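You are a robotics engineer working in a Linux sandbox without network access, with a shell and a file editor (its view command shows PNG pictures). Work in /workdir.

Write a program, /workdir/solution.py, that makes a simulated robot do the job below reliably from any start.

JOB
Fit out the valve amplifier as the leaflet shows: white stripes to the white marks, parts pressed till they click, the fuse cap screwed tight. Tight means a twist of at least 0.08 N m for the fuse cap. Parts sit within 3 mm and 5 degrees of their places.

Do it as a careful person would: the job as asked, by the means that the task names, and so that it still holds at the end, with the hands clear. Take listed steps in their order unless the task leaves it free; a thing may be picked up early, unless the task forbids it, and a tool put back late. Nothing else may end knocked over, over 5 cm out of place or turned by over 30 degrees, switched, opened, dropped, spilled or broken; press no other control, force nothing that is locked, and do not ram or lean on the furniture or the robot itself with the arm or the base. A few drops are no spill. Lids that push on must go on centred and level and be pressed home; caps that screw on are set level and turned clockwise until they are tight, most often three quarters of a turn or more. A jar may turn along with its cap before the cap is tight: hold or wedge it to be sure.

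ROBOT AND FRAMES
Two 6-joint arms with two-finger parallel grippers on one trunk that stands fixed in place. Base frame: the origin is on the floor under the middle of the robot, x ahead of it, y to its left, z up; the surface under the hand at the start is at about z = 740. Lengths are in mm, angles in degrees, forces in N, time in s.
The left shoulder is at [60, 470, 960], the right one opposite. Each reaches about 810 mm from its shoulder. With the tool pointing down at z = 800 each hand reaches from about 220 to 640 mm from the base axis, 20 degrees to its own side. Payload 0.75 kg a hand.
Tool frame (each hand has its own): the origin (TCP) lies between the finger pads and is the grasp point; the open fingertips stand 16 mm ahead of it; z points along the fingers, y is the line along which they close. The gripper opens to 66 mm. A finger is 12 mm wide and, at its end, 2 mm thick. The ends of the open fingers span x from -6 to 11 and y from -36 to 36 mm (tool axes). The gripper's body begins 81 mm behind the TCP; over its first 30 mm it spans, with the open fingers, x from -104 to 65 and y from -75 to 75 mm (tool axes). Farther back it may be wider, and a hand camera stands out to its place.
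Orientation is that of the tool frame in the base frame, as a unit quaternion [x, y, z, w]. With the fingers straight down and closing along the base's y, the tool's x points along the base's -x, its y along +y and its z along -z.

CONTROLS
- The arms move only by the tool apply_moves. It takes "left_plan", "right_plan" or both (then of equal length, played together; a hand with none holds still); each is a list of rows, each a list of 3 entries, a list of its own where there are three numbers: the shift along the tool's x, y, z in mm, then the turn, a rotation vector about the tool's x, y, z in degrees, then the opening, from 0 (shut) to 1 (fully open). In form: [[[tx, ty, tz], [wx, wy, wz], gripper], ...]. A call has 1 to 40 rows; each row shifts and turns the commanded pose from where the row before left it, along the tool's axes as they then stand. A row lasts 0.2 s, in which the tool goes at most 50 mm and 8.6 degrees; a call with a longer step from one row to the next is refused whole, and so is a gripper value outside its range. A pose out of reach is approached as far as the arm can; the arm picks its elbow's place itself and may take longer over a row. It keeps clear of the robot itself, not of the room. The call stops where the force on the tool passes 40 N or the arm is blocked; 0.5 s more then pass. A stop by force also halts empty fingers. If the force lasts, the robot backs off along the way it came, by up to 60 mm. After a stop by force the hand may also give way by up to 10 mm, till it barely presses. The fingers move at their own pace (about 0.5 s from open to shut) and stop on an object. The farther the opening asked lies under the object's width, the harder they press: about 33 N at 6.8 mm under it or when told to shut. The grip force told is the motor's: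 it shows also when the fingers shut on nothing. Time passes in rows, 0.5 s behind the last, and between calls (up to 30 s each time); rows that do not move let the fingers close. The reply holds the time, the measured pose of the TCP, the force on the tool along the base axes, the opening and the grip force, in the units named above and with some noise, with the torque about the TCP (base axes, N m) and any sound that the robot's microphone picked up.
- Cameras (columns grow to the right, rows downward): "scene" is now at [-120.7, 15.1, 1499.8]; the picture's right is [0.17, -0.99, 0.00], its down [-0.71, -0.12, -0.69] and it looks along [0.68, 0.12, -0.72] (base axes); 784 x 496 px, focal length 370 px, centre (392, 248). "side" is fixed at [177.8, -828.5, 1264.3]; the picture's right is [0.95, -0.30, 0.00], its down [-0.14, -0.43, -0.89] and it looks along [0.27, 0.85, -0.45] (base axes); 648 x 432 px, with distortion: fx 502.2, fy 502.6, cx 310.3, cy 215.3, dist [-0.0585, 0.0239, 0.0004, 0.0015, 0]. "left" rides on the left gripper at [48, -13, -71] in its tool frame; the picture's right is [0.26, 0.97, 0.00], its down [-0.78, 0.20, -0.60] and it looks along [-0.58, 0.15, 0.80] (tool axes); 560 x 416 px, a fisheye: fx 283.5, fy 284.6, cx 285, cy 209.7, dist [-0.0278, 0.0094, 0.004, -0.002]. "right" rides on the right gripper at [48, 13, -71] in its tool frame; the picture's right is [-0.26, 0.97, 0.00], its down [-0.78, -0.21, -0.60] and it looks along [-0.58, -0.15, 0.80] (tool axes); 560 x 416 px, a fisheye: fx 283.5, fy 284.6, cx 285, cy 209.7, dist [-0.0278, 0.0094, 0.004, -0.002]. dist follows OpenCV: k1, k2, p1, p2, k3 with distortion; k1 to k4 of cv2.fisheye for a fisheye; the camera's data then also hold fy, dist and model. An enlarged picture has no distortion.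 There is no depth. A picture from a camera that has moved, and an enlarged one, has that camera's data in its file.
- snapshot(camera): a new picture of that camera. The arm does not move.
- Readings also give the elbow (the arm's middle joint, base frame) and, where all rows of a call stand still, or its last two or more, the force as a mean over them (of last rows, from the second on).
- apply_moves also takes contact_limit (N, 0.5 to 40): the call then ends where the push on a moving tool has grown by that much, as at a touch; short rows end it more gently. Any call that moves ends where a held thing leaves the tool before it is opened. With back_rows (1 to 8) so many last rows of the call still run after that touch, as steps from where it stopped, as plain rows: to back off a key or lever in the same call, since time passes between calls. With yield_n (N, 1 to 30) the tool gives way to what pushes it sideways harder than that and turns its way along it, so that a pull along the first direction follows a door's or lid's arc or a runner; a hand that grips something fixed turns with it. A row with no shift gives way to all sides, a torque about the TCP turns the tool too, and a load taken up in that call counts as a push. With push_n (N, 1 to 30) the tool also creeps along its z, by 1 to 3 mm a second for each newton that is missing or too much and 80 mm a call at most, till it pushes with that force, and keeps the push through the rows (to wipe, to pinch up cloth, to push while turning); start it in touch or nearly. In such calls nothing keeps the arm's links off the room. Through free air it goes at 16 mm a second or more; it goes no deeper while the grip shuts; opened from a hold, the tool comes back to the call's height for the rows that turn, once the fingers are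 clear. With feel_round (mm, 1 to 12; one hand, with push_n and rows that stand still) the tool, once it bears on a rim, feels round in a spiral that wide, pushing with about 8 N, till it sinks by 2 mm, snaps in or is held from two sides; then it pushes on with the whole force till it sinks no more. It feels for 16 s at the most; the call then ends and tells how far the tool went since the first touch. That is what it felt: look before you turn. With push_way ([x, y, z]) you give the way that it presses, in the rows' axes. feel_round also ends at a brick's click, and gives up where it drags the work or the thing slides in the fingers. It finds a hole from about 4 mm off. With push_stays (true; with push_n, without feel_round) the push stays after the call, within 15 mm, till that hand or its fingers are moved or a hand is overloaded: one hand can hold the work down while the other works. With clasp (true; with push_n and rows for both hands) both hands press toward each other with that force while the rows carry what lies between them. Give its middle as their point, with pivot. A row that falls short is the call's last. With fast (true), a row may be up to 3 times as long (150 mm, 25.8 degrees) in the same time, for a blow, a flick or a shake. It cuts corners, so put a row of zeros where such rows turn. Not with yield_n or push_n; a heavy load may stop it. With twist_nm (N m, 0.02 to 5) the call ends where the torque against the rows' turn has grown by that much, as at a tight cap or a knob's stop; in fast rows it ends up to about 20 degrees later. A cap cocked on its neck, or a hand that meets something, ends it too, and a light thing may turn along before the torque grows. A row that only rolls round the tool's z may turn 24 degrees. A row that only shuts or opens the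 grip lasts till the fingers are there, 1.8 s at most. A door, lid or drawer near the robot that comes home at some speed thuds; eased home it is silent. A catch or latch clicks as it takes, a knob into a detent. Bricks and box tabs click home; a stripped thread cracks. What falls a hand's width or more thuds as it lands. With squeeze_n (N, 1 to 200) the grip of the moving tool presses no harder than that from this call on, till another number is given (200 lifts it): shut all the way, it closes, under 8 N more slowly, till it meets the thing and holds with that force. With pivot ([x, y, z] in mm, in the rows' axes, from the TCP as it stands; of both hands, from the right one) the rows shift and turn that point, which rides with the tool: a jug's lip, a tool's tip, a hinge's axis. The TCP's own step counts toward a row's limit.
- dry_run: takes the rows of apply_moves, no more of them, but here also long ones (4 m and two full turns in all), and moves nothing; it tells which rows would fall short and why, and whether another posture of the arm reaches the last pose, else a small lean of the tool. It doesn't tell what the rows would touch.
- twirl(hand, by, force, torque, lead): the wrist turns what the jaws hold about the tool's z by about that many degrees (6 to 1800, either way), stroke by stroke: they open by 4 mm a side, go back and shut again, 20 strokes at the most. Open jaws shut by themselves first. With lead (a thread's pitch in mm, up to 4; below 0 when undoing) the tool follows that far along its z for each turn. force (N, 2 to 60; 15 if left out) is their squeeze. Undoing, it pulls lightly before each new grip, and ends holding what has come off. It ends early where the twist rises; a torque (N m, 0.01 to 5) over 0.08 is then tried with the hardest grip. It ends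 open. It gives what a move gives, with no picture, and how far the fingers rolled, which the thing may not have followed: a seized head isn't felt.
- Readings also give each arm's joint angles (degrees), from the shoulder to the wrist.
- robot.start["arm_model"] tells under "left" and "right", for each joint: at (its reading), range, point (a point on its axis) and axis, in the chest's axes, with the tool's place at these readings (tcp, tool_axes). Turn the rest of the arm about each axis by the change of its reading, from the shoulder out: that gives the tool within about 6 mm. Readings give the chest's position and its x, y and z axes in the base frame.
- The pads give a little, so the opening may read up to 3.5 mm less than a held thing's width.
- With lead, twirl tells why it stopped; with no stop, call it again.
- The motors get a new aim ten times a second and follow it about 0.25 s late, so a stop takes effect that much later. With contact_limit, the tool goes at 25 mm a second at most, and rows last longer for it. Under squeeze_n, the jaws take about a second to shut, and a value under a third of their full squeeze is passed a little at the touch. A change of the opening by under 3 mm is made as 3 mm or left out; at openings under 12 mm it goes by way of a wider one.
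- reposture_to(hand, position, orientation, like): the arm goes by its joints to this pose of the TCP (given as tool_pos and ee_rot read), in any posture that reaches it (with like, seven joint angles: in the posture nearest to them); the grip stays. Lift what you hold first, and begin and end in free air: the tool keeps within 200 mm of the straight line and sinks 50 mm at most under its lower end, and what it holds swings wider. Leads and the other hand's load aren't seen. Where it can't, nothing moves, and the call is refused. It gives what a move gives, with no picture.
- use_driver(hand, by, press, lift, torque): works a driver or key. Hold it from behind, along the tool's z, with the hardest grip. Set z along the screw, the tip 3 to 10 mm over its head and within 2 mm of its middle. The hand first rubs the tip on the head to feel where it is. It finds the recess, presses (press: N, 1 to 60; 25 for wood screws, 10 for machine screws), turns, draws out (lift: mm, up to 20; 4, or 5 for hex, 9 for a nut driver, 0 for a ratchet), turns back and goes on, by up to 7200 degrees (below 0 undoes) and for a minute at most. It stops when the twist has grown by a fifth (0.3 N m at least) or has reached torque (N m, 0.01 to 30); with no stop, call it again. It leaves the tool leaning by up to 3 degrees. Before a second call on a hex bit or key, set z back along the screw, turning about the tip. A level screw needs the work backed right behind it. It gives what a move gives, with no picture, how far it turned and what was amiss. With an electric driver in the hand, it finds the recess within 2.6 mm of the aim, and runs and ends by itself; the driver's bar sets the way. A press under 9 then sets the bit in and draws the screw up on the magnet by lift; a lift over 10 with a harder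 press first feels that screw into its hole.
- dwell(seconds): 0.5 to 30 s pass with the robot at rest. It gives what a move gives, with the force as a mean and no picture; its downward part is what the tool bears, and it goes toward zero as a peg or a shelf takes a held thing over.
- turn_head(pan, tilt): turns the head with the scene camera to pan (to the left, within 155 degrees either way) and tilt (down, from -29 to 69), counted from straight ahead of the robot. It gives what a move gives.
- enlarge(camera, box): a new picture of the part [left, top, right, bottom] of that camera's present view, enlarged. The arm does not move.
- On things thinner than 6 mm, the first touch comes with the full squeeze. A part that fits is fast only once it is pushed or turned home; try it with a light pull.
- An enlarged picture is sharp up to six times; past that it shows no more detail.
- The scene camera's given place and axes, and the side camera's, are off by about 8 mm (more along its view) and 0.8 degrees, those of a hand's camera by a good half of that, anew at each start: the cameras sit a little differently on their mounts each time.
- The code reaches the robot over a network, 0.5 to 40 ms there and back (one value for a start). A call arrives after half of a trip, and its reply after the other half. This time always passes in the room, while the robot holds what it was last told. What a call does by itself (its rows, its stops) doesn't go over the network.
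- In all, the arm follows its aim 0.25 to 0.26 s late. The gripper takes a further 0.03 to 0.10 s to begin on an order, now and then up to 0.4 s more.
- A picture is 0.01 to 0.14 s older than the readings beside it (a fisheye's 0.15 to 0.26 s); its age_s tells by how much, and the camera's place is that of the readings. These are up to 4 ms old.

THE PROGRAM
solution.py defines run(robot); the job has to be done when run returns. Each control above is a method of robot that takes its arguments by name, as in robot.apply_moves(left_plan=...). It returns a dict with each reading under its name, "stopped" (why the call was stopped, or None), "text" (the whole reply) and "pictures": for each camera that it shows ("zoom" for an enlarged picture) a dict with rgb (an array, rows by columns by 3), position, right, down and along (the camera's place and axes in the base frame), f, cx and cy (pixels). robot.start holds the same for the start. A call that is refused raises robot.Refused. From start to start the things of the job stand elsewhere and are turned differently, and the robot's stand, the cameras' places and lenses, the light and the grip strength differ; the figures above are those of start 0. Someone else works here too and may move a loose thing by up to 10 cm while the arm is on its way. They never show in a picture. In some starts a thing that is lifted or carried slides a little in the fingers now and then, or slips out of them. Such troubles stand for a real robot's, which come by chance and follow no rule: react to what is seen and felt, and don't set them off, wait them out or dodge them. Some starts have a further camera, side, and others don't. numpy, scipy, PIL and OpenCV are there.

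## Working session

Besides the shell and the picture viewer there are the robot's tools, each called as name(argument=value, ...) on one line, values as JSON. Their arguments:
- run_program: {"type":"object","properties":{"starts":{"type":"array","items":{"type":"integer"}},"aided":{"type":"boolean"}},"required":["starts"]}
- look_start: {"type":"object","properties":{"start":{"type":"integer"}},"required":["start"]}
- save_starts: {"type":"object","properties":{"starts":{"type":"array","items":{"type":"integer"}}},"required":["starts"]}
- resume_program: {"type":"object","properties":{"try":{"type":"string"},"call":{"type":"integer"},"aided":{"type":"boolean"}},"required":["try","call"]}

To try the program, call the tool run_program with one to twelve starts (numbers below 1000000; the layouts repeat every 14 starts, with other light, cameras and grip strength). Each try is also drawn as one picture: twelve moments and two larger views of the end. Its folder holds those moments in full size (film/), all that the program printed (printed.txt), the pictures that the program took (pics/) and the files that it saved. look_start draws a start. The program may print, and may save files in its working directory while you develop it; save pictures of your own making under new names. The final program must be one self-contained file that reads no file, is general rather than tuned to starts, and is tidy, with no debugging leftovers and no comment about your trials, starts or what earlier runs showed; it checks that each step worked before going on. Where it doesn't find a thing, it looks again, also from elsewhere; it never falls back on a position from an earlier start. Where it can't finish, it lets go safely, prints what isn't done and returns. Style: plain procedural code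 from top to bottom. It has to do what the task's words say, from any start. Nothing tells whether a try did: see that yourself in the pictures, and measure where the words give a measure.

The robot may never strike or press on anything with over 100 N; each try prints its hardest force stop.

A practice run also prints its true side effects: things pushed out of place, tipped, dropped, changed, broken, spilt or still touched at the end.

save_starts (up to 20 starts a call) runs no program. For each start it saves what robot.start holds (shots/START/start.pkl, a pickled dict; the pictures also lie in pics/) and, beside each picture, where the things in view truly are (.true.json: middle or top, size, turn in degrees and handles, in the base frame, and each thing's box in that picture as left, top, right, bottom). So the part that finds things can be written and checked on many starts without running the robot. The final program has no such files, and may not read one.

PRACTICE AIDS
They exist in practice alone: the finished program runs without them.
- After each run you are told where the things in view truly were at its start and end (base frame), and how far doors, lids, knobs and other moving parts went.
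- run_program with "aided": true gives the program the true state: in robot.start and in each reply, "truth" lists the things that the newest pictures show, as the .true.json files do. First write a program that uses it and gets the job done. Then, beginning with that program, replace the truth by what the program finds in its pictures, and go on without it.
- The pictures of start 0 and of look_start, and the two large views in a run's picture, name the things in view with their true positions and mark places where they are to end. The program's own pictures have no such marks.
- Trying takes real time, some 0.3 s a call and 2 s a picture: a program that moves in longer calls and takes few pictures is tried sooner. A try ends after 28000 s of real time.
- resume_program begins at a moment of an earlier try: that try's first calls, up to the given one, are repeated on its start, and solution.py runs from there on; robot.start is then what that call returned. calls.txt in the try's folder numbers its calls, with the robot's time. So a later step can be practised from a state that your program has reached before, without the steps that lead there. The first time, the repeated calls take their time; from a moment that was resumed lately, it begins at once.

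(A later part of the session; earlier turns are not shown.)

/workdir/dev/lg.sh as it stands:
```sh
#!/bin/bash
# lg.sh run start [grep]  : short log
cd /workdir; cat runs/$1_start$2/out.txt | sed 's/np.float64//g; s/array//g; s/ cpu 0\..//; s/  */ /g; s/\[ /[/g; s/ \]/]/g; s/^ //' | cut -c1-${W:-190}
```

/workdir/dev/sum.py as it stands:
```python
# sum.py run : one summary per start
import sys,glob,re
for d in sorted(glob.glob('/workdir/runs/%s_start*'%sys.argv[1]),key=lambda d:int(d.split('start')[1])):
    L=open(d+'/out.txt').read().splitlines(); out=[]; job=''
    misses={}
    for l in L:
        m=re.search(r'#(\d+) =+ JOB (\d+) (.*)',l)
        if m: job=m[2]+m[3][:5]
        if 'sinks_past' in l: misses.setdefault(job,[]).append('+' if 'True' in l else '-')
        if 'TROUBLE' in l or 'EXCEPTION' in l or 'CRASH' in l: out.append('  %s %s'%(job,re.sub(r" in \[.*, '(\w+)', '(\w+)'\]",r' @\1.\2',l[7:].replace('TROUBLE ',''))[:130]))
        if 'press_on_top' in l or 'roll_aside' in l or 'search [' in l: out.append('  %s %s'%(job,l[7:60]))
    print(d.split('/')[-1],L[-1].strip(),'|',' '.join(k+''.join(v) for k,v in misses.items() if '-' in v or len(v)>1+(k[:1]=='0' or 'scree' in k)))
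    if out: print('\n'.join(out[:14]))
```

run_program(starts=[140,141,143,144,145,147,148,149,150,151,152,153])

```text
start 140: the program ran to its end; ended at 1353 s after 759 calls; force stops 0; side effects: none; picture: runs/035_start140/film.png
truly, at the start (base frame, mm): amplifier chassis middle [620.0, 65.0, 789.0], turned 91.0 degrees; fuse middle [555.0, -180.0, 764.0], turned -90.0 degrees; transformer cover middle [598.0, -350.0, 776.0], turned 171.0 degrees; large valve middle [577.0, 293.0, 767.0], turned 38.0 degrees; large valve middle [684.0, 298.0, 767.0], turned -158.0 degrees; brown-based valve middle [708.0, 477.0, 765.0], turned 171.0 degrees; small valve middle [571.0, 358.0, 758.0], turned -146.0 degrees; small valve middle [594.0, 449.0, 758.0], turned -35.0 degrees; valve screen middle [468.0, 372.0, 766.0], turned -107.0 degrees; valve screen middle [319.0, 301.0, 758.0], turned -102.0 degrees; capacitor middle [523.0, -269.0, 763.0], turned -98.0 degrees; capacitor middle [571.0, -231.0, 763.0], turned -79.0 degrees; grey knob middle [311.0, -138.0, 749.0], turned -17.0 degrees; black knob middle [318.0, -238.0, 749.0], turned 93.0 degrees; grey knob middle [436.0, -377.0, 757.0], turned -26.0 degrees; fuse cap middle [654.0, -225.0, 760.0], turned -150.0 degrees
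truly, at the end (base frame, mm): amplifier chassis middle [348.0, 49.0, 789.0], turned 90.0 degrees; fuse middle [286.0, 166.0, 804.0], turned -4.0 degrees; transformer cover middle [297.0, -57.0, 816.0], turned 90.0 degrees; large valve middle [360.0, 9.0, 848.0], turned 91.0 degrees; large valve middle [360.0, 89.0, 848.0], turned 90.0 degrees; brown-based valve middle [288.0, 18.0, 838.0], turned 91.0 degrees; small valve middle [367.0, -56.0, 824.0], turned 89.0 degrees; small valve middle [365.0, 154.0, 824.0], turned 91.0 degrees; valve screen middle [365.0, 154.0, 826.0], turned 153.0 degrees; valve screen middle [367.0, -56.0, 826.0], turned -93.0 degrees; capacitor middle [285.0, 73.0, 818.0], turned -101.0 degrees; capacitor middle [286.0, 121.0, 818.0], turned 17.0 degrees; grey knob middle [418.0, 124.0, 800.0], turned 90.0 degrees; black knob middle [418.0, 49.0, 800.0], turned 90.0 degrees; grey knob middle [418.0, -26.0, 800.0], turned 90.0 degrees; fuse cap middle [285.0, 166.0, 813.0], turned -97.0 degrees
The amplifier is fitted out.

start 141: the program ran to its end; ended at 1576 s after 869 calls; force stops 1, the hardest at 40 N; side effects: none; picture: runs/035_start141/film.png
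truly, at the start (base frame, mm): amplifier chassis middle [602.0, 58.0, 789.0], turned -95.0 degrees; fuse middle [558.0, -207.0, 764.0], turned -91.0 degrees; transformer cover middle [554.0, -362.0, 776.0], turned -91.0 degrees; large valve middle [628.0, 436.0, 767.0], turned -137.0 degrees; large valve middle [532.0, 294.0, 767.0], turned -9.0 degrees; brown-based valve middle [787.0, 455.0, 755.0], turned 177.0 degrees; small valve middle [759.0, 403.0, 750.0], turned -116.0 degrees; small valve middle [557.0, 374.0, 758.0], turned -11.0 degrees; valve screen middle [446.0, 413.0, 766.0], turned 100.0 degrees; valve screen middle [331.0, 275.0, 758.0], turned 68.0 degrees; capacitor middle [602.0, -184.0, 763.0], turned -39.0 degrees; capacitor middle [676.0, -284.0, 763.0], turned -106.0 degrees; grey knob middle [426.0, -109.0, 749.0], turned -131.0 degrees; black knob middle [508.0, -283.0, 757.0], turned 77.0 degrees; grey knob middle [471.0, -338.0, 757.0], turned 39.0 degrees; fuse cap middle [645.0, -382.0, 760.0], turned -104.0 degrees
truly, at the end (base frame, mm): amplifier chassis middle [345.0, 26.0, 789.0], turned -90.0 degrees; fuse middle [407.0, -92.0, 804.0], turned 176.0 degrees; transformer cover middle [396.0, 131.0, 816.0], turned 90.0 degrees; large valve middle [333.0, 66.0, 848.0], turned -90.0 degrees; large valve middle [333.0, -14.0, 848.0], turned -90.0 degrees; brown-based valve middle [405.0, 56.0, 838.0], turned -89.0 degrees; small valve middle [327.0, -79.0, 824.0], turned -90.0 degrees; small valve middle [327.0, 131.0, 824.0], turned -89.0 degrees; valve screen middle [327.0, 131.0, 826.0], turned -147.0 degrees; valve screen middle [327.0, -79.0, 826.0], turned -165.0 degrees; capacitor middle [407.0, 2.0, 820.0], turned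 -75.0 degrees; capacitor middle [407.0, -47.0, 818.0], turned -172.0 degrees; grey knob middle [275.0, -49.0, 800.0], turned -90.0 degrees; black knob middle [275.0, 26.0, 800.0], turned -90.0 degrees; grey knob middle [275.0, 101.0, 800.0], turned -90.0 degrees; fuse cap middle [407.0, -92.0, 813.0], turned 173.0 degrees
Trouble: a move was stopped (stopped in row 1 (left hand): the force on the tool passed its limit at 40 N (the readings are from after the stop); the commanded pose is now the measured one).
Trouble: the grasp on the fuse cap missed.
Trouble: a place is out of reach.
Trouble: the seat of the screen is out of reach.
The amplifier is fitted out.

start 143: the program ran to its end; ended at 1393 s after 739 calls; force stops 0; side effects: none; picture: runs/035_start143/film.png
truly, at the start (base frame, mm): amplifier chassis middle [557.0, 57.0, 789.0], turned -91.0 degrees; fuse middle [557.0, -194.0, 764.0], turned -88.0 degrees; transformer cover middle [562.0, -348.0, 776.0], turned -88.0 degrees; large valve middle [555.0, 368.0, 767.0], turned -55.0 degrees; large valve middle [615.0, 282.0, 768.0], turned 19.0 degrees; brown-based valve middle [645.0, 452.0, 796.0], turned 150.0 degrees; small valve middle [695.0, 221.0, 756.0], turned -133.0 degrees; small valve middle [537.0, 223.0, 750.0], turned -85.0 degrees; valve screen middle [429.0, 379.0, 765.0], turned -146.0 degrees; valve screen middle [441.0, 441.0, 766.0], turned 52.0 degrees; capacitor middle [687.0, -227.0, 763.0], turned 88.0 degrees; capacitor middle [650.0, -168.0, 763.0], turned -128.0 degrees; grey knob middle [491.0, -164.0, 757.0], turned -149.0 degrees; black knob middle [303.0, -303.0, 749.0], turned 89.0 degrees; grey knob middle [465.0, -388.0, 757.0],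 turned -145.0 degrees; fuse cap middle [624.0, -339.0, 760.0], turned 180.0 degrees
truly, at the end (base frame, mm): amplifier chassis middle [341.0, 34.0, 789.0], turned -90.0 degrees; fuse middle [403.0, -84.0, 804.0], turned -180.0 degrees; transformer cover middle [394.0, 139.0, 816.0], turned 90.0 degrees; large valve middle [329.0, 75.0, 848.0], turned -91.0 degrees; large valve middle [329.0, -5.0, 848.0], turned -90.0 degrees; brown-based valve middle [401.0, 64.0, 838.0], turned -90.0 degrees; small valve middle [323.0, -70.0, 824.0], turned -90.0 degrees; small valve middle [324.0, 140.0, 824.0], turned -91.0 degrees; valve screen middle [324.0, 140.0, 826.0], turned 163.0 degrees; valve screen middle [323.0, -70.0, 826.0], turned -120.0 degrees; capacitor middle [403.0, 9.0, 818.0], turned -28.0 degrees; capacitor middle [403.0, -39.0, 818.0], turned -113.0 degrees; grey knob middle [271.0, -40.0, 800.0], turned -90.0 degrees; black knob middle [271.0, 35.0, 800.0], turned -90.0 degrees; grey knob middle [271.0, 110.0, 800.0], turned -91.0 degrees; fuse cap middle [403.0, -84.0, 813.0], turned 155.0 degrees
The amplifier is fitted out.

start 144: the program ran to its end; ended at 1513 s after 875 calls; force stops 0; side effects: none; picture: runs/035_start144/film.png
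truly, at the start (base frame, mm): amplifier chassis middle [576.0, 23.0, 789.0], turned 175.0 degrees; fuse middle [555.0, -180.0, 764.0], turned -90.0 degrees; transformer cover middle [553.0, -358.0, 776.0], turned -111.0 degrees; large valve middle [528.0, 251.0, 768.0], turned -61.0 degrees; large valve middle [709.0, 436.0, 767.0], turned -4.0 degrees; brown-based valve middle [579.0, 148.0, 755.0], turned -113.0 degrees; small valve middle [601.0, 384.0, 758.0], turned 31.0 degrees; small valve middle [584.0, 459.0, 758.0], turned 29.0 degrees; valve screen middle [453.0, 453.0, 766.0], turned 2.0 degrees; valve screen middle [467.0, 320.0, 786.0], turned -89.0 degrees; capacitor middle [656.0, -195.0, 763.0], turned -131.0 degrees; capacitor middle [700.0, -320.0, 763.0], turned -179.0 degrees; grey knob middle [428.0, -182.0, 757.0], turned 54.0 degrees; black knob middle [469.0, -292.0, 757.0], turned 149.0 degrees; grey knob middle [314.0, -237.0, 749.0], turned 107.0 degrees; fuse cap middle [627.0, -335.0, 760.0], turned 68.0 degrees
truly, at the end (base frame, mm): amplifier chassis middle [412.0, 23.0, 789.0], turned 175.0 degrees; fuse middle [290.0, -29.0, 804.0], turned 115.0 degrees; transformer cover middle [512.0, -37.0, 816.0], turned -5.0 degrees; large valve middle [453.0, 32.0, 848.0], turned 176.0 degrees; large valve middle [373.0, 38.0, 848.0], turned 176.0 degrees; brown-based valve middle [437.0, -39.0, 838.0], turned 176.0 degrees; small valve middle [518.0, 32.0, 824.0], turned 175.0 degrees; small valve middle [309.0, 50.0, 824.0], turned 175.0 degrees; valve screen middle [518.0, 32.0, 826.0], turned -52.0 degrees; valve screen middle [309.0, 50.0, 826.0], turned -37.0 degrees; capacitor middle [382.0, -37.0, 818.0], turned -136.0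 degrees; capacitor middle [334.0, -33.0, 818.0], turned 64.0 degrees; grey knob middle [492.0, 87.0, 800.0], turned 174.0 degrees; black knob middle [418.0, 93.0, 800.0], turned 175.0 degrees; grey knob middle [343.0, 99.0, 800.0], turned 175.0 degrees; fuse cap middle [289.0, -29.0, 813.0], turned -169.0 degrees
Trouble: a move was stopped (stopped in row 3 (left hand): the arm was blocked; the commanded pose is now the measured one).
Trouble: a move was stopped (stopped in row 2 (left hand): the arm was blocked; the commanded pose is now the measured one).
Trouble: there is no free way for the arm.
The amplifier is fitted out.

start 145: the program ran to its end; ended at 1388 s after 793 calls; force stops 0; side effects: none; picture: runs/035_start145/film.png
truly, at the start (base frame, mm): amplifier chassis middle [535.0, 50.0, 789.0], turned -153.0 degrees; fuse middle [555.0, -180.0, 764.0], turned -90.0 degrees; transformer cover middle [555.0, -335.0, 776.0], turned -90.0 degrees; large valve middle [589.0, 402.0, 767.0], turned 37.0 degrees; large valve middle [700.0, 305.0, 767.0], turned -163.0 degrees; brown-based valve middle [646.0, 433.0, 762.0], turned -98.0 degrees; small valve middle [543.0, 295.0, 758.0], turned -110.0 degrees; small valve middle [770.0, 436.0, 750.0], turned 142.0 degrees; valve screen middle [336.0, 280.0, 758.0], turned 42.0 degrees; valve screen middle [454.0, 387.0, 766.0], turned -65.0 degrees; capacitor middle [605.0, -231.0, 763.0], turned -144.0 degrees; capacitor middle [665.0, -381.0, 763.0], turned 155.0 degrees; grey knob middle [377.0, -173.0, 749.0], turned 120.0 degrees; black knob middle [480.0, -291.0, 757.0], turned -37.0 degrees; grey knob middle [483.0, -358.0, 757.0], turned -125.0 degrees; fuse cap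 middle [612.0, -166.0, 760.0], turned -44.0 degrees
truly, at the end (base frame, mm): amplifier chassis middle [417.0, 24.0, 789.0], turned -167.0 degrees; fuse middle [316.0, -62.0, 804.0], turned 103.0 degrees; transformer cover middle [530.0, -3.0, 816.0], turned 13.0 degrees; large valve middle [453.0, 45.0, 848.0], turned -167.0 degrees; large valve middle [375.0, 27.0, 848.0], turned -168.0 degrees; brown-based valve middle [459.0, -28.0, 838.0], turned -167.0 degrees; small valve middle [515.0, 65.0, 824.0], turned -167.0 degrees; small valve middle [310.0, 19.0, 824.0], turned -167.0 degrees; valve screen middle [310.0, 19.0, 826.0], turned -47.0 degrees; valve screen middle [515.0, 65.0, 826.0], turned -33.0 degrees; capacitor middle [406.0, -42.0, 818.0], turned -147.0 degrees; capacitor middle [359.0, -52.0, 818.0], turned -148.0 degrees; grey knob middle [328.0, 76.0, 800.0], turned -167.0 degrees; black knob middle [401.0, 92.0, 800.0], turned -169.0 degrees; grey knob middle [474.0, 109.0, 800.0], turned -168.0 degrees; fuse cap middle [315.0, -62.0, 813.0], turned 154.0 degrees
The amplifier is fitted out.

start 147: the program did not end by itself; ended at 81 s after 44 calls; force stops 0; side effects: none; picture: runs/035_start147/film.png
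truly, at the start (base frame, mm): amplifier chassis middle [547.0, 84.0, 789.0], turned 178.0 degrees; fuse middle [531.0, -199.0, 764.0], turned -81.0 degrees; transformer cover middle [641.0, -214.0, 776.0], turned -150.0 degrees; large valve middle [520.0, 263.0, 771.0], turned 140.0 degrees; large valve middle [613.0, 469.0, 767.0], turned 141.0 degrees; brown-based valve middle [713.0, 437.0, 766.0], turned -84.0 degrees; small valve middle [669.0, 331.0, 758.0], turned -144.0 degrees; small valve middle [568.0, 340.0, 758.0], turned 83.0 degrees; valve screen middle [485.0, 374.0, 766.0], turned -17.0 degrees; valve screen middle [319.0, 233.0, 758.0], turned -95.0 degrees; capacitor middle [687.0, -307.0, 763.0], turned 123.0 degrees; capacitor middle [642.0, -367.0, 763.0], turned 98.0 degrees; grey knob middle [392.0, -83.0, 749.0], turned 66.0 degrees; black knob middle [469.0, -307.0, 757.0], turned 124.0 degrees; grey knob middle [462.0, -411.0, 757.0], turned -35.0 degrees; fuse cap middle [549.0, -356.0, 760.0], turned -154.0 degrees
truly, at the end (base frame, mm): amplifier chassis middle [547.0, 84.0, 789.0], turned 178.0 degrees; fuse middle [531.0, -199.0, 764.0], turned -81.0 degrees; transformer cover middle [641.0, -214.0, 776.0], turned -150.0 degrees; large valve middle [520.0, 263.0, 771.0], turned 140.0 degrees; large valve middle [613.0, 469.0, 767.0], turned 141.0 degrees; brown-based valve middle [713.0, 437.0, 766.0], turned -84.0 degrees; small valve middle [669.0, 331.0, 758.0], turned -144.0 degrees; small valve middle [568.0, 340.0, 758.0], turned 83.0 degrees; valve screen middle [485.0, 374.0, 766.0], turned -17.0 degrees; valve screen middle [319.0, 233.0, 758.0], turned -95.0 degrees; capacitor middle [687.0, -307.0, 763.0], turned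 123.0 degrees; capacitor middle [642.0, -367.0, 763.0], turned 98.0 degrees; grey knob middle [392.0, -83.0, 749.0], turned 66.0 degrees; black knob middle [469.0, -307.0, 757.0], turned 124.0 degrees; grey knob middle [462.0, -411.0, 757.0], turned -35.0 degrees; fuse cap middle [549.0, -356.0, 760.0], turned -154.0 degrees

start 148: the program ran to its end; ended at 1428 s after 760 calls; force stops 0; side effects: none; picture: runs/035_start148/film.png
truly, at the start (base frame, mm): amplifier chassis middle [554.0, 2.0, 789.0], turned -92.0 degrees; fuse middle [571.0, -241.0, 764.0], turned -93.0 degrees; transformer cover middle [635.0, -258.0, 776.0], turned 0.0 degrees; large valve middle [685.0, 419.0, 767.0], turned -173.0 degrees; large valve middle [704.0, 244.0, 768.0], turned 89.0 degrees; brown-based valve middle [583.0, 318.0, 763.0], turned -138.0 degrees; small valve middle [523.0, 264.0, 758.0], turned 150.0 degrees; small valve middle [532.0, 308.0, 758.0], turned 120.0 degrees; valve screen middle [354.0, 454.0, 758.0], turned 78.0 degrees; valve screen middle [327.0, 277.0, 758.0], turned -107.0 degrees; capacitor middle [699.0, -253.0, 763.0], turned -65.0 degrees; capacitor middle [530.0, -413.0, 763.0], turned -141.0 degrees; grey knob middle [338.0, -143.0, 749.0], turned 88.0 degrees; black knob middle [463.0, -303.0, 757.0], turned -67.0 degrees; grey knob middle [356.0, -362.0, 749.0], turned 101.0 degrees; fuse cap middle [538.0, -308.0, 760.0], turned -87.0 degrees
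truly, at the end (base frame, mm): amplifier chassis middle [344.0, 23.0, 789.0], turned -90.0 degrees; fuse middle [407.0, -95.0, 804.0], turned 177.0 degrees; transformer cover middle [396.0, 127.0, 816.0], turned -90.0 degrees; large valve middle [332.0, -17.0, 848.0], turned -90.0 degrees; large valve middle [332.0, 63.0, 848.0], turned -90.0 degrees; brown-based valve middle [404.0, 53.0, 838.0], turned -90.0 degrees; small valve middle [326.0, 128.0, 824.0], turned -90.0 degrees; small valve middle [326.0, -82.0, 824.0], turned -90.0 degrees; valve screen middle [326.0, -82.0, 826.0], turned -88.0 degrees; valve screen middle [326.0, 128.0, 826.0], turned 61.0 degrees; capacitor middle [406.0, -50.0, 818.0], turned -148.0 degrees; capacitor middle [406.0, -2.0, 818.0], turned -128.0 degrees; grey knob middle [274.0, 98.0, 800.0], turned -91.0 degrees; black knob middle [274.0, 23.0, 800.0], turned -90.0 degrees; grey knob middle [274.0, -52.0, 800.0], turned -90.0 degrees; fuse cap middle [406.0, -95.0, 813.0], turned -176.0 degrees
The amplifier is fitted out.

start 149: the program ran to its end; ended at 1477 s after 848 calls; force stops 0; side effects: none; picture: runs/035_start149/film.png
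truly, at the start (base frame, mm): amplifier chassis middle [549.0, 43.0, 789.0], turned 170.0 degrees; fuse middle [556.0, -175.0, 764.0], turned -87.0 degrees; transformer cover middle [530.0, -337.0, 776.0], turned -34.0 degrees; large valve middle [708.0, 431.0, 773.0], turned 63.0 degrees; large valve middle [574.0, 292.0, 767.0], turned 95.0 degrees; brown-based valve middle [556.0, 357.0, 763.0], turned 75.0 degrees; small valve middle [530.0, 437.0, 758.0], turned -121.0 degrees; small valve middle [599.0, 392.0, 758.0], turned -173.0 degrees; valve screen middle [290.0, 249.0, 758.0], turned 94.0 degrees; valve screen middle [297.0, 428.0, 758.0], turned 105.0 degrees; capacitor middle [660.0, -164.0, 763.0], turned -96.0 degrees; capacitor middle [708.0, -350.0, 763.0], turned -173.0 degrees; grey knob middle [463.0, -144.0, 757.0], turned 161.0 degrees; black knob middle [470.0, -248.0, 757.0], turned 76.0 degrees; grey knob middle [357.0, -284.0, 749.0], turned 59.0 degrees; fuse cap middle [576.0, -215.0, 760.0], turned -150.0 degrees
truly, at the end (base frame, mm): amplifier chassis middle [394.0, 24.0, 789.0], turned 178.0 degrees; fuse middle [274.0, -35.0, 804.0], turned 91.0 degrees; transformer cover middle [497.0, -32.0, 816.0], turned -2.0 degrees; large valve middle [434.0, 34.0, 848.0], turned 178.0 degrees; large valve middle [354.0, 37.0, 848.0], turned 179.0 degrees; brown-based valve middle [422.0, -37.0, 838.0], turned 179.0 degrees; small valve middle [290.0, 45.0, 824.0], turned -180.0 degrees; small valve middle [500.0, 38.0, 824.0], turned 177.0 degrees; valve screen middle [290.0, 45.0, 826.0], turned -137.0 degrees; valve screen middle [500.0, 38.0, 826.0], turned 121.0 degrees; capacitor middle [367.0, -38.0, 818.0], turned -42.0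 degrees; capacitor middle [319.0, -36.0, 818.0], turned -15.0 degrees; grey knob middle [471.0, 91.0, 800.0], turned 177.0 degrees; black knob middle [396.0, 94.0, 800.0], turned 178.0 degrees; grey knob middle [321.0, 96.0, 800.0], turned 177.0 degrees; fuse cap middle [274.0, -35.0, 813.0], turned -33.0 degrees
Trouble: a move was stopped (stopped in row 5 (right hand): the held thing left the tool; the commanded pose is now the measured one).
Trouble: the screen can't be shown to the camera.
The amplifier is fitted out.

start 150: the program did not end by itself; ended at 83 s after 44 calls; force stops 0; side effects: none; picture: runs/035_start150/film.png
truly, at the start (base frame, mm): amplifier chassis middle [528.0, 93.0, 789.0], turned -2.0 degrees; fuse middle [560.0, -168.0, 764.0], turned -89.0 degrees; transformer cover middle [599.0, -306.0, 776.0], turned 87.0 degrees; large valve middle [549.0, 415.0, 767.0], turned -104.0 degrees; large valve middle [745.0, 379.0, 764.0], turned -67.0 degrees; brown-based valve middle [585.0, 255.0, 766.0], turned -129.0 degrees; small valve middle [545.0, 369.0, 758.0], turned -54.0 degrees; small valve middle [719.0, 322.0, 762.0], turned -82.0 degrees; valve screen middle [339.0, 278.0, 758.0], turned -63.0 degrees; valve screen middle [354.0, 383.0, 758.0], turned 114.0 degrees; capacitor middle [614.0, -179.0, 763.0], turned -91.0 degrees; capacitor middle [672.0, -343.0, 763.0], turned -168.0 degrees; grey knob middle [507.0, -192.0, 757.0], turned 41.0 degrees; black knob middle [450.0, -304.0, 757.0], turned 36.0 degrees; grey knob middle [345.0, -365.0, 749.0], turned -108.0 degrees; fuse cap middle [641.0, -240.0, 760.0], turned 169.0 degrees
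truly, at the end (base frame, mm): amplifier chassis middle [528.0, 93.0, 789.0], turned -2.0 degrees; fuse middle [560.0, -168.0, 764.0], turned -89.0 degrees; transformer cover middle [599.0, -306.0, 776.0], turned 87.0 degrees; large valve middle [549.0, 415.0, 767.0], turned -104.0 degrees; large valve middle [745.0, 379.0, 764.0], turned -67.0 degrees; brown-based valve middle [585.0, 255.0, 766.0], turned -129.0 degrees; small valve middle [545.0, 369.0, 758.0], turned -54.0 degrees; small valve middle [719.0, 322.0, 762.0], turned -82.0 degrees; valve screen middle [339.0, 278.0, 758.0], turned -63.0 degrees; valve screen middle [354.0, 383.0, 758.0], turned 114.0 degrees; capacitor middle [614.0, -179.0, 763.0], turned -91.0 degrees; capacitor middle [672.0, -343.0, 763.0], turned -168.0 degrees; grey knob middle [507.0, -192.0, 757.0], turned 41.0 degrees; black knob middle [450.0, -304.0, 757.0], turned 36.0 degrees; grey knob middle [345.0, -365.0, 749.0], turned -108.0 degrees; fuse cap middle [641.0, -240.0, 760.0], turned 169.0 degrees

start 151: the program ran to its end; ended at 1591 s after 924 calls; force stops 0; side effects: none; picture: runs/035_start151/film.png
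truly, at the start (base frame, mm): amplifier chassis middle [553.0, 47.0, 789.0], turned -88.0 degrees; fuse middle [570.0, -187.0, 764.0], turned -93.0 degrees; transformer cover middle [542.0, -353.0, 776.0], turned -151.0 degrees; large valve middle [585.0, 456.0, 767.0], turned 121.0 degrees; large valve middle [702.0, 277.0, 768.0], turned 33.0 degrees; brown-based valve middle [599.0, 328.0, 763.0], turned 152.0 degrees; small valve middle [553.0, 341.0, 758.0], turned 94.0 degrees; small valve middle [751.0, 375.0, 750.0], turned 47.0 degrees; valve screen middle [366.0, 334.0, 758.0], turned 93.0 degrees; valve screen middle [307.0, 222.0, 758.0], turned 162.0 degrees; capacitor middle [659.0, -264.0, 763.0], turned 122.0 degrees; capacitor middle [674.0, -356.0, 763.0], turned -174.0 degrees; grey knob middle [363.0, -106.0, 749.0], turned -82.0 degrees; black knob middle [465.0, -261.0, 757.0], turned -113.0 degrees; grey knob middle [327.0, -264.0, 749.0], turned 101.0 degrees; fuse cap middle [583.0, -153.0, 760.0], turned -83.0 degrees
truly, at the end (base frame, mm): amplifier chassis middle [338.0, 46.0, 789.0], turned -90.0 degrees; fuse middle [399.0, -72.0, 804.0], turned 177.0 degrees; transformer cover middle [391.0, 150.0, 816.0], turned 89.0 degrees; large valve middle [326.0, 86.0, 848.0], turned -90.0 degrees; large valve middle [326.0, 6.0, 848.0], turned -90.0 degrees; brown-based valve middle [398.0, 76.0, 838.0], turned -90.0 degrees; small valve middle [321.0, 151.0, 824.0], turned -92.0 degrees; small valve middle [319.0, -59.0, 824.0], turned -90.0 degrees; valve screen middle [319.0, -59.0, 826.0], turned -94.0 degrees; valve screen middle [321.0, 151.0, 826.0], turned 146.0 degrees; capacitor middle [400.0, -27.0, 818.0], turned -46.0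 degrees; capacitor middle [400.0, 21.0, 818.0], turned 101.0 degrees; grey knob middle [269.0, 122.0, 800.0], turned -91.0 degrees; black knob middle [268.0, 47.0, 800.0], turned -91.0 degrees; grey knob middle [268.0, -28.0, 800.0], turned -90.0 degrees; fuse cap middle [399.0, -72.0, 813.0], turned -171.0 degrees
Trouble: the seat of the small valve is out of reach.
Trouble: a place is out of reach.
Trouble: the seat of the brown-based valve is out of reach.
Trouble: a move was stopped (stopped in row 7 (left hand): the held thing left the tool; the commanded pose is now the measured one).
The amplifier is fitted out.

start 152: the program did not end by itself; ended at 81 s after 44 calls; force stops 0; side effects: none; picture: runs/035_start152/film.png
truly, at the start (base frame, mm): amplifier chassis middle [545.0, 50.0, 789.0], turned -89.0 degrees; fuse middle [570.0, -176.0, 764.0], turned -90.0 degrees; transformer cover middle [574.0, -362.0, 776.0], turned -87.0 degrees; large valve middle [523.0, 281.0, 768.0], turned -152.0 degrees; large valve middle [707.0, 364.0, 768.0], turned 81.0 degrees; brown-based valve middle [602.0, 344.0, 763.0], turned -166.0 degrees; small valve middle [566.0, 336.0, 758.0], turned -133.0 degrees; small valve middle [643.0, 223.0, 750.0], turned -88.0 degrees; valve screen middle [450.0, 496.0, 765.0], turned -104.0 degrees; valve screen middle [448.0, 445.0, 765.0], turned 48.0 degrees; capacitor middle [623.0, -191.0, 763.0], turned 117.0 degrees; capacitor middle [703.0, -195.0, 763.0], turned 152.0 degrees; grey knob middle [311.0, -122.0, 749.0], turned 67.0 degrees; black knob middle [451.0, -289.0, 757.0], turned -94.0 degrees; grey knob middle [460.0, -371.0, 757.0], turned 129.0 degrees; fuse cap middle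 [624.0, -300.0, 760.0], turned -14.0 degrees
truly, at the end (base frame, mm): amplifier chassis middle [545.0, 50.0, 789.0], turned -89.0 degrees; fuse middle [570.0, -176.0, 764.0], turned -90.0 degrees; transformer cover middle [574.0, -362.0, 776.0], turned -87.0 degrees; large valve middle [523.0, 281.0, 768.0], turned -152.0 degrees; large valve middle [707.0, 364.0, 768.0], turned 81.0 degrees; brown-based valve middle [602.0, 344.0, 763.0], turned -166.0 degrees; small valve middle [566.0, 336.0, 758.0], turned -133.0 degrees; small valve middle [643.0, 223.0, 750.0], turned -88.0 degrees; valve screen middle [450.0, 496.0, 765.0], turned -104.0 degrees; valve screen middle [448.0, 445.0, 765.0], turned 48.0 degrees; capacitor middle [623.0, -191.0, 763.0], turned 117.0 degrees; capacitor middle [703.0, -195.0, 763.0], turned 152.0 degrees; grey knob middle [311.0, -122.0, 749.0], turned 67.0 degrees; black knob middle [451.0, -289.0, 757.0], turned -94.0 degrees; grey knob middle [460.0, -371.0, 757.0], turned 129.0 degrees; fuse cap middle [624.0, -300.0, 760.0], turned -14.0 degrees

start 153: the program ran to its end; ended at 1452 s after 820 calls; force stops 0; side effects: none; picture: runs/035_start153/film.png
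truly, at the start (base frame, mm): amplifier chassis middle [541.0, 63.0, 789.0], turned 169.0 degrees; fuse middle [567.0, -198.0, 764.0], turned -92.0 degrees; transformer cover middle [559.0, -380.0, 776.0], turned -87.0 degrees; large valve middle [535.0, 383.0, 767.0], turned -5.0 degrees; large valve middle [579.0, 512.0, 768.0], turned 64.0 degrees; brown-based valve middle [588.0, 392.0, 762.0], turned -145.0 degrees; small valve middle [686.0, 171.0, 750.0], turned -89.0 degrees; small valve middle [731.0, 294.0, 750.0], turned -178.0 degrees; valve screen middle [460.0, 408.0, 766.0], turned -40.0 degrees; valve screen middle [349.0, 424.0, 758.0], turned -51.0 degrees; capacitor middle [611.0, -176.0, 763.0], turned -46.0 degrees; capacitor middle [598.0, -251.0, 763.0], turned -107.0 degrees; grey knob middle [367.0, -223.0, 749.0], turned -87.0 degrees; black knob middle [459.0, -329.0, 757.0], turned 129.0 degrees; grey knob middle [348.0, -330.0, 749.0], turned 166.0 degrees; fuse cap middle [544.0, -266.0, 760.0], turned 131.0 degrees
truly, at the end (base frame, mm): amplifier chassis middle [393.0, 32.0, 789.0], turned -179.0 degrees; transformer cover middle [498.0, -17.0, 816.0], turned 1.0 degrees; large valve middle [352.0, 43.0, 848.0], turned -178.0 degrees; large valve middle [432.0, 45.0, 848.0], turned -178.0 degrees; brown-based valve middle [424.0, -27.0, 838.0], turned -179.0 degrees; small valve middle [497.0, 53.0, 824.0], turned -179.0 degrees; small valve middle [287.0, 47.0, 824.0], turned -178.0 degrees; valve screen middle [497.0, 53.0, 826.0], turned 105.0 degrees; valve screen middle [287.0, 47.0, 826.0], turned 6.0 degrees; capacitor middle [321.0, -32.0, 818.0], turned 12.0 degrees; capacitor middle [369.0, -30.0, 818.0], turned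 -168.0 degrees; grey knob middle [466.0, 104.0, 800.0], turned -180.0 degrees; black knob middle [391.0, 102.0, 800.0], turned -180.0 degrees; grey knob middle [316.0, 100.0, 800.0], turned -179.0 degrees; fuse cap middle [276.0, -33.0, 812.0], turned -45.0 degrees; purple plug middle [452.0, 564.0, 747.0], turned -90.0 degrees
Trouble: a move was stopped (stopped in row 7 (left hand): the held thing left the tool; the commanded pose is now the measured one).
The amplifier is fitted out.
```

```bash
cd /workdir; for s in 147 150 152; do echo == $s; ls runs/035_start$s | head -20 | tr '\n' ' '; echo; cat runs/035_start$s/printed.txt | tail -5; tail -2 runs/035_start$s/out.txt | cut -c1-200; tail -3 runs/035_start$s/calls.txt | cut -c1-200; done; dmesg 2>/dev/null | grep -iE "oom|killed" | tail; free -m; python dev/sum.py 035
```

```text
== 147
calls.txt film film.png out.txt pics printed.txt solution.py v 
  79.4 #38   fit v17 scene camera_sighting score 0.87 sup 540 moved [ -8.8 -10.   -0.1   0.2   0.3   0.5]
  79.4 #38   fit v17 scene camera_sighting score 0.87 sup 540 moved [-0.1 -0.  -0.1  0.   0.  -0. ]
42 80.5 s enlarge
43 80.5 s enlarge
44 80.9 s enlarge
== 150
calls.txt film film.png out.txt pics printed.txt solution.py v 
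  81.1 #38   fit v17 scene camera_sighting score 0.83 sup 523 moved [ 1.7  1.6 -8.8  0.1  0.4 -0.5]
  81.1 #38   fit v17 scene camera_sighting score 0.83 sup 522 moved [ 0.1  0.  -0.1 -0.   0.  -0. ]
42 82.8 s enlarge
43 82.9 s enlarge
44 83.0 s enlarge
== 152
calls.txt film film.png out.txt pics printed.txt solution.py v 
  80.1 #38   fit v17 scene camera_sighting score 0.89 sup 563 moved [-2.9  2.4  3.   0.1  0.9 -0.5]
  80.1 #38   fit v17 scene camera_sighting score 0.89 sup 563 moved [-0.  0. -0.  0.  0.  0.]
42 81.1 s enlarge
43 81.2 s enlarge
44 81.3 s enlarge
               total        used        free      shared  buff/cache   available
Mem:            3984         394        2837          13        1004        3589
Swap:              0           0           0
035_start140 1352.9 #759 END cpu 229.26 | 
  6small #404 press_on_top []  cpu 0.7
035_start141 1575.6 #869 END cpu 356.81 | 8scree+-++
   #81 a move was stopped (stopped in row 1 (left hand): the force on the tool passed its limit at 40 N (the readings are from after 
  2fuse  #181 the grasp on the fuse cap missed @take.pick_up
  8scree #555 a place is out of reach @straight.line
  8scree #564 the seat of the screen is out of reach @seat_part.line_up
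035_start143 1393.5 #739 END cpu 298.46 | 
035_start144 1512.7 #875 END cpu 224.05 | 0trans+-+ 9scree--++
   #65 a move was stopped (stopped in row 3 (left hand): the arm was blocked; the commanded pose is now the measured one) @play.play
   #93 a move was stopped (stopped in row 2 (left hand): the arm was blocked; the commanded pose is now the measured one) @play.play
  13grey  #805 there is no free way for the arm @line_up.travel
035_start145 1388.0 #793 END cpu 246.18 | 0trans++-+
  6small #382 roll_aside [] [-19.   14.6  -0. ] cpu 20.9
035_start147 79.4 #38   fit v17 scene camera_sighting score 0.87 sup 540 moved [-0.1 -0.  -0.1  0.   0.  -0. ] | 
035_start148 1428.2 #760 END cpu 279.34 | 5small-+ 12black-+
  4capac #263 search []  cpu 2.0
035_start149 1476.9 #848 END cpu 239.07 | 6small--+
  0trans #84 a move was stopped (stopped in row 5 (right hand): the held thing left the tool; the commanded pose is now the measured one) @
  8scree #495 the screen can't be shown to the camera @pass_on.look_over
035_start150 81.1 #38   fit v17 scene camera_sighting score 0.83 sup 522 moved [ 0.1  0.  -0.1 -0.   0.  -0. ] | 
035_start151 1590.6 #924 END cpu 300.03 | 0trans+-+ 7brown-+ 13grey ---+
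  5small #354 the seat of the small valve is out of reach @seat_part.line_up
  7brown #499 a place is out of reach @straight.line
  7brown #512 the seat of the brown-based valve is out of reach @seat_part.line_up
  11large #750 a move was stopped (stopped in row 7 (left hand): the held thing left the tool; the commanded pose is now the measured one) @
035_start152 80.1 #38   fit v17 scene camera_sighting score 0.89 sup 563 moved [-0.  0. -0.  0.  0.  0.] | 
035_start153 1452.2 #820 END cpu 251.86 | 
  5small #294 a move was stopped (stopped in row 7 (left hand): the held thing left the tool; the commanded pose is now the measured one) @
  6small #388 roll_aside [] [12.  -0.4  0. ] cpu 19.1
```

```bash
cd /workdir; echo "--- 153 fuse"; W=170 sh dev/lg.sh 035 153 | sed -n '/JOB 1 /,/JOB 3/p' | grep -vE "chassis_fit|TEXT" | cut -d' ' -f2- | head -50; echo "--- 141 capacitor"; W=170 sh dev/lg.sh 035 141 | sed -n '/JOB 3 /,/JOB 5/p' | grep -E "JOB|bear_down|press_home|heard|seat_err" | cut -d' ' -f2-
```

```text
--- 153 fuse
#115 ======== JOB 1 fuse
#115 CHECKPOINT job 1
#115 make_room [] 
#117 fit v45 right fuse_in_stand score 0.72 sup 75 moved [-0.5 -0.8 -2.7 0. 0. 0.]
#117 look_closely v45 fuse standing 33/61s moved [-1. -0. -2.] 0
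#120 close_on ['right', (6.0)] (True, 5.1)
#121 pick_up [] ('fuse', 'right', 'z31 t-0 turn135', 'cost 0.3', True, ([566.5, -198.5, 745.3]), 'q', ([28.6, 57.2, 44.1, -0.6, 78.7, -16.6]))
#121 CHECKPOINT taken
#122 line_up ['right'] ('z32 t-0 turn135', 'q', ([63.5, 32.3, 81.7, -0. , 66.2, 136.4]))
#125 fit v47 right load_seen score 0.60 sup 35 moved [-0. 0.1 0.5 3.3 -3.5 -0.]
#125 LOAD views 2 foot [0.1 0.9 32.7] lean [1.1 -4.8] change [-0. 0.1 0.5 3.3 -3.5 -0.]
#131 bear_down ['right', 16.5, 0] (([0.4, -0.4, 15.8, -0.1, 0. , 0.5]), 'F', ([-1.2, -1. , 2.9]), 'w', 5.1)
#131 sinks_past ['right', 20] True
#134 fit v50 right load_seen score 0.67 sup 29 moved [-0.5 -0.7 -0.6 -5.3 4.8 0.1]
#134 LOAD views 2 foot [0.9 -0.6 15.1] lean [-2.3 6.8] change [-0.5 -0.7 -0.6 -5.3 4.8 0.1]
#135 bear_down ['right', -2] (([-0.6, -0.1, -0.7, 0.2, 0.1, 0.2]), 'F', ([0.2, 0.2, 8.]), 'w', 5.1)
#136 bear_down ['right', (-0.8)] (([-0.4, -0.3, -0.2, 0.1, 0.3, 0.2]), 'F', ([5.4, 11.8, -3.7]), 'w', 5.1)
#136 press_home ['right'] 
#139 fit v52 right seat_error score 0.60 sup 15 moved [0.3 -0.6 -0.5 -0.1 0. -0.]
#139 seat_error ['right'] -0.49
#139 ======== JOB 2 fuse cap
#139 CHECKPOINT job 2
#139 make_room [] 
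#141 look_closely v53 fuse cap standing 62/62s 31/31i moved [-2. -1. -2.] 0
#147 close_on ['right', (26.0)] (True, 24.2)
#148 pick_up [] ('fuse cap', 'right', 'z15 t-0 turn60', 'cost 0.6', True, ([542.4, -267. , 744.4]), 'q', ([22.5, 44.7, 72.1, 0.2, 62.1, 52.3])) cpu 1.0
#148 CHECKPOINT taken
#149 line_up ['right'] ('z18 t-0 turn60', 'q', ([64.3, 32.7, 80.8, 0.3, 67.1, -87.9]))
#152 fit v55 right load_seen score 0.60 sup 32 moved [-0.4 0.2 2.3 -2. -1.9 -0.1]
#152 LOAD views 2 foot [1. 2.4 37.1] lean [-2. 1.3] change [-0.4 0.2 2.3 -2. -1.9 -0.1]
#157 bear_down ['right', 16.5, 0] (([-0. , 0.3, 17. , -0. , 0.1, 0.1]), 'F', ([0.4, 0.9, 3.5]), 'w', 24.2)
#157 sinks_past ['right', 20] True
#160 fit v58 right load_seen score 0.65 sup 34 moved [-0. -0.1 -0.4 0.1 0.8 0.]
#160 LOAD views 2 foot [-0.1 0.3 16.8] lean [0.8 -0.1] change [-0. -0.1 -0.4 0.1 0.8 0.]
#161 bear_down ['right', 4] (([-0.2, -0.1, 5.3, -0.2, -0.2, -0.3]), 'F', ([0.7, 2.2, 8.6]), 'w', 24.2)
#162 bear_down ['right', (5.2)] (([-0.3, -0. , 5.4, -0. , 0.2, -0.2]), 'F', ([-4.2, -10.6, 1.]), 'w', 24.2)
#162 press_home ['right'] 
#165 fit v60 right seat_error score 0.67 sup 32 moved [0.6 -1.1 0.3 0.2 1.5 -0.]
#165 seat_error ['right'] 0.32
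#165 CHECKPOINT tighten
#174 stroke False [(24.9, (-148.0), [-0.24, -0.06, 0.0])]
#181 stroke False [(24.6, (-149.0), [-0.18, -0.24, -0.02])]
#186 stroke False [(24.4, (-149.0), [-0.28, -0.18, -0.01])]
#192 stroke True [(24.9, (-65.0), [-0.08, -0.02, -0.01])]
#199 stroke True [(24.4, (126.0), [0.21, 0.07, -0.03])]
#201 tighten [] [-0.01, -0.01, 0.02, -0.23, -0.13, -0.01] cpu 1.1
#201 ======== JOB 3 capacitor
--- 141 capacitor
#260 ======== JOB 3 capacitor
#293 bear_down ['left', 8.5, 0] (([-1.7, -1.1, 11.6, -0.4, 0.4, -0.1]), 'F', ([-1. , 2.1, 6.6]), 'w', 28.5)
#294 bear_down ['left', 8.5, 2] (([0.1, -0.2, 7.8, 0. , 0.2, 0.1]), 'F', ([3.3, -4.5, 6.7]), 'w', 28.5)
#298 bear_down ['left', -2] (([-3.2, -0.1, 4.2, -0.4, 0.5, -0.3]), 'F', ([4.9, -6.5, 12.9]), 'w', 28.5)
#299 bear_down ['left', (-0.8), 5] (([-3.1, -0.2, 4. , -0.6, 0.3, -0.3]), 'F', ([3.4, -6.1, 17.]), 'w', 28.5)
#300 TEXT apply_moves None heard: snap
#300 bear_down ['left', (-1.0), 10] (([-2.2, -0.1, -0.1, -0.5, 0.1, -0.5]), 'F', ([3.9, -6.1, 19.3]), 'w', 28.5)
#301 bear_down ['left', (-0.2)] (([2.1, -0.1, 1.4, 0.1, -0.3, -0.2]), 'F', ([-3.2, 3. , -4.4]), 'w', 28.5)
#301 press_home ['left'] heard: snap
#303 ======== JOB 4 capacitor
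#333 bear_down ['left', 8.5, 0] (([0.2, -1.3, 10.5, -0.1, -0.1, -0.]), 'F', ([0.5, -1.3, 5.7]), 'w', 28.5)
#334 bear_down ['left', 8.5, 2] (([0.1, -0.8, 7.9, -0.2, -0.1, -0.2]), 'F', ([-9.9, 11. , 2.2]), 'w', 28.5)
#338 bear_down ['left', -2] (([1.1, -3.6, 4.3, -0.7, -0.4, -0.1]), 'F', ([5.6, -9.4, 12.5]), 'w', 28.5)
#339 bear_down ['left', (-0.7), 5] (([1.1, -3.5, 4. , -0.7, -0.4, 0.]), 'F', ([6.9, -10.8, 14.]), 'w', 28.5)
#340 bear_down ['left', (-1.0), 10] (([1. , -2.9, 3.3, -0.3, -0.9, -0.3]), 'F', ([6.2, -12.4, 18.2]), 'w', 28.5)
#341 TEXT apply_moves None heard: snap
#341 bear_down ['left', (-1.7), 15] (([0.7, 0.3, -1.1, 0.2, -0.6, -0.3]), 'F', ([8.3, -12.9, 20.8]), 'w', 28.5)
#342 bear_down ['left', (-1.2)] (([0.4, 0.1, -0.8, 0.2, -0.3, -0.1]), 'F', ([-10.8, 14.3, 0.2]), 'w', 28.5)
#342 press_home ['left'] heard: snap
#344 ======== JOB 5 small valve
```

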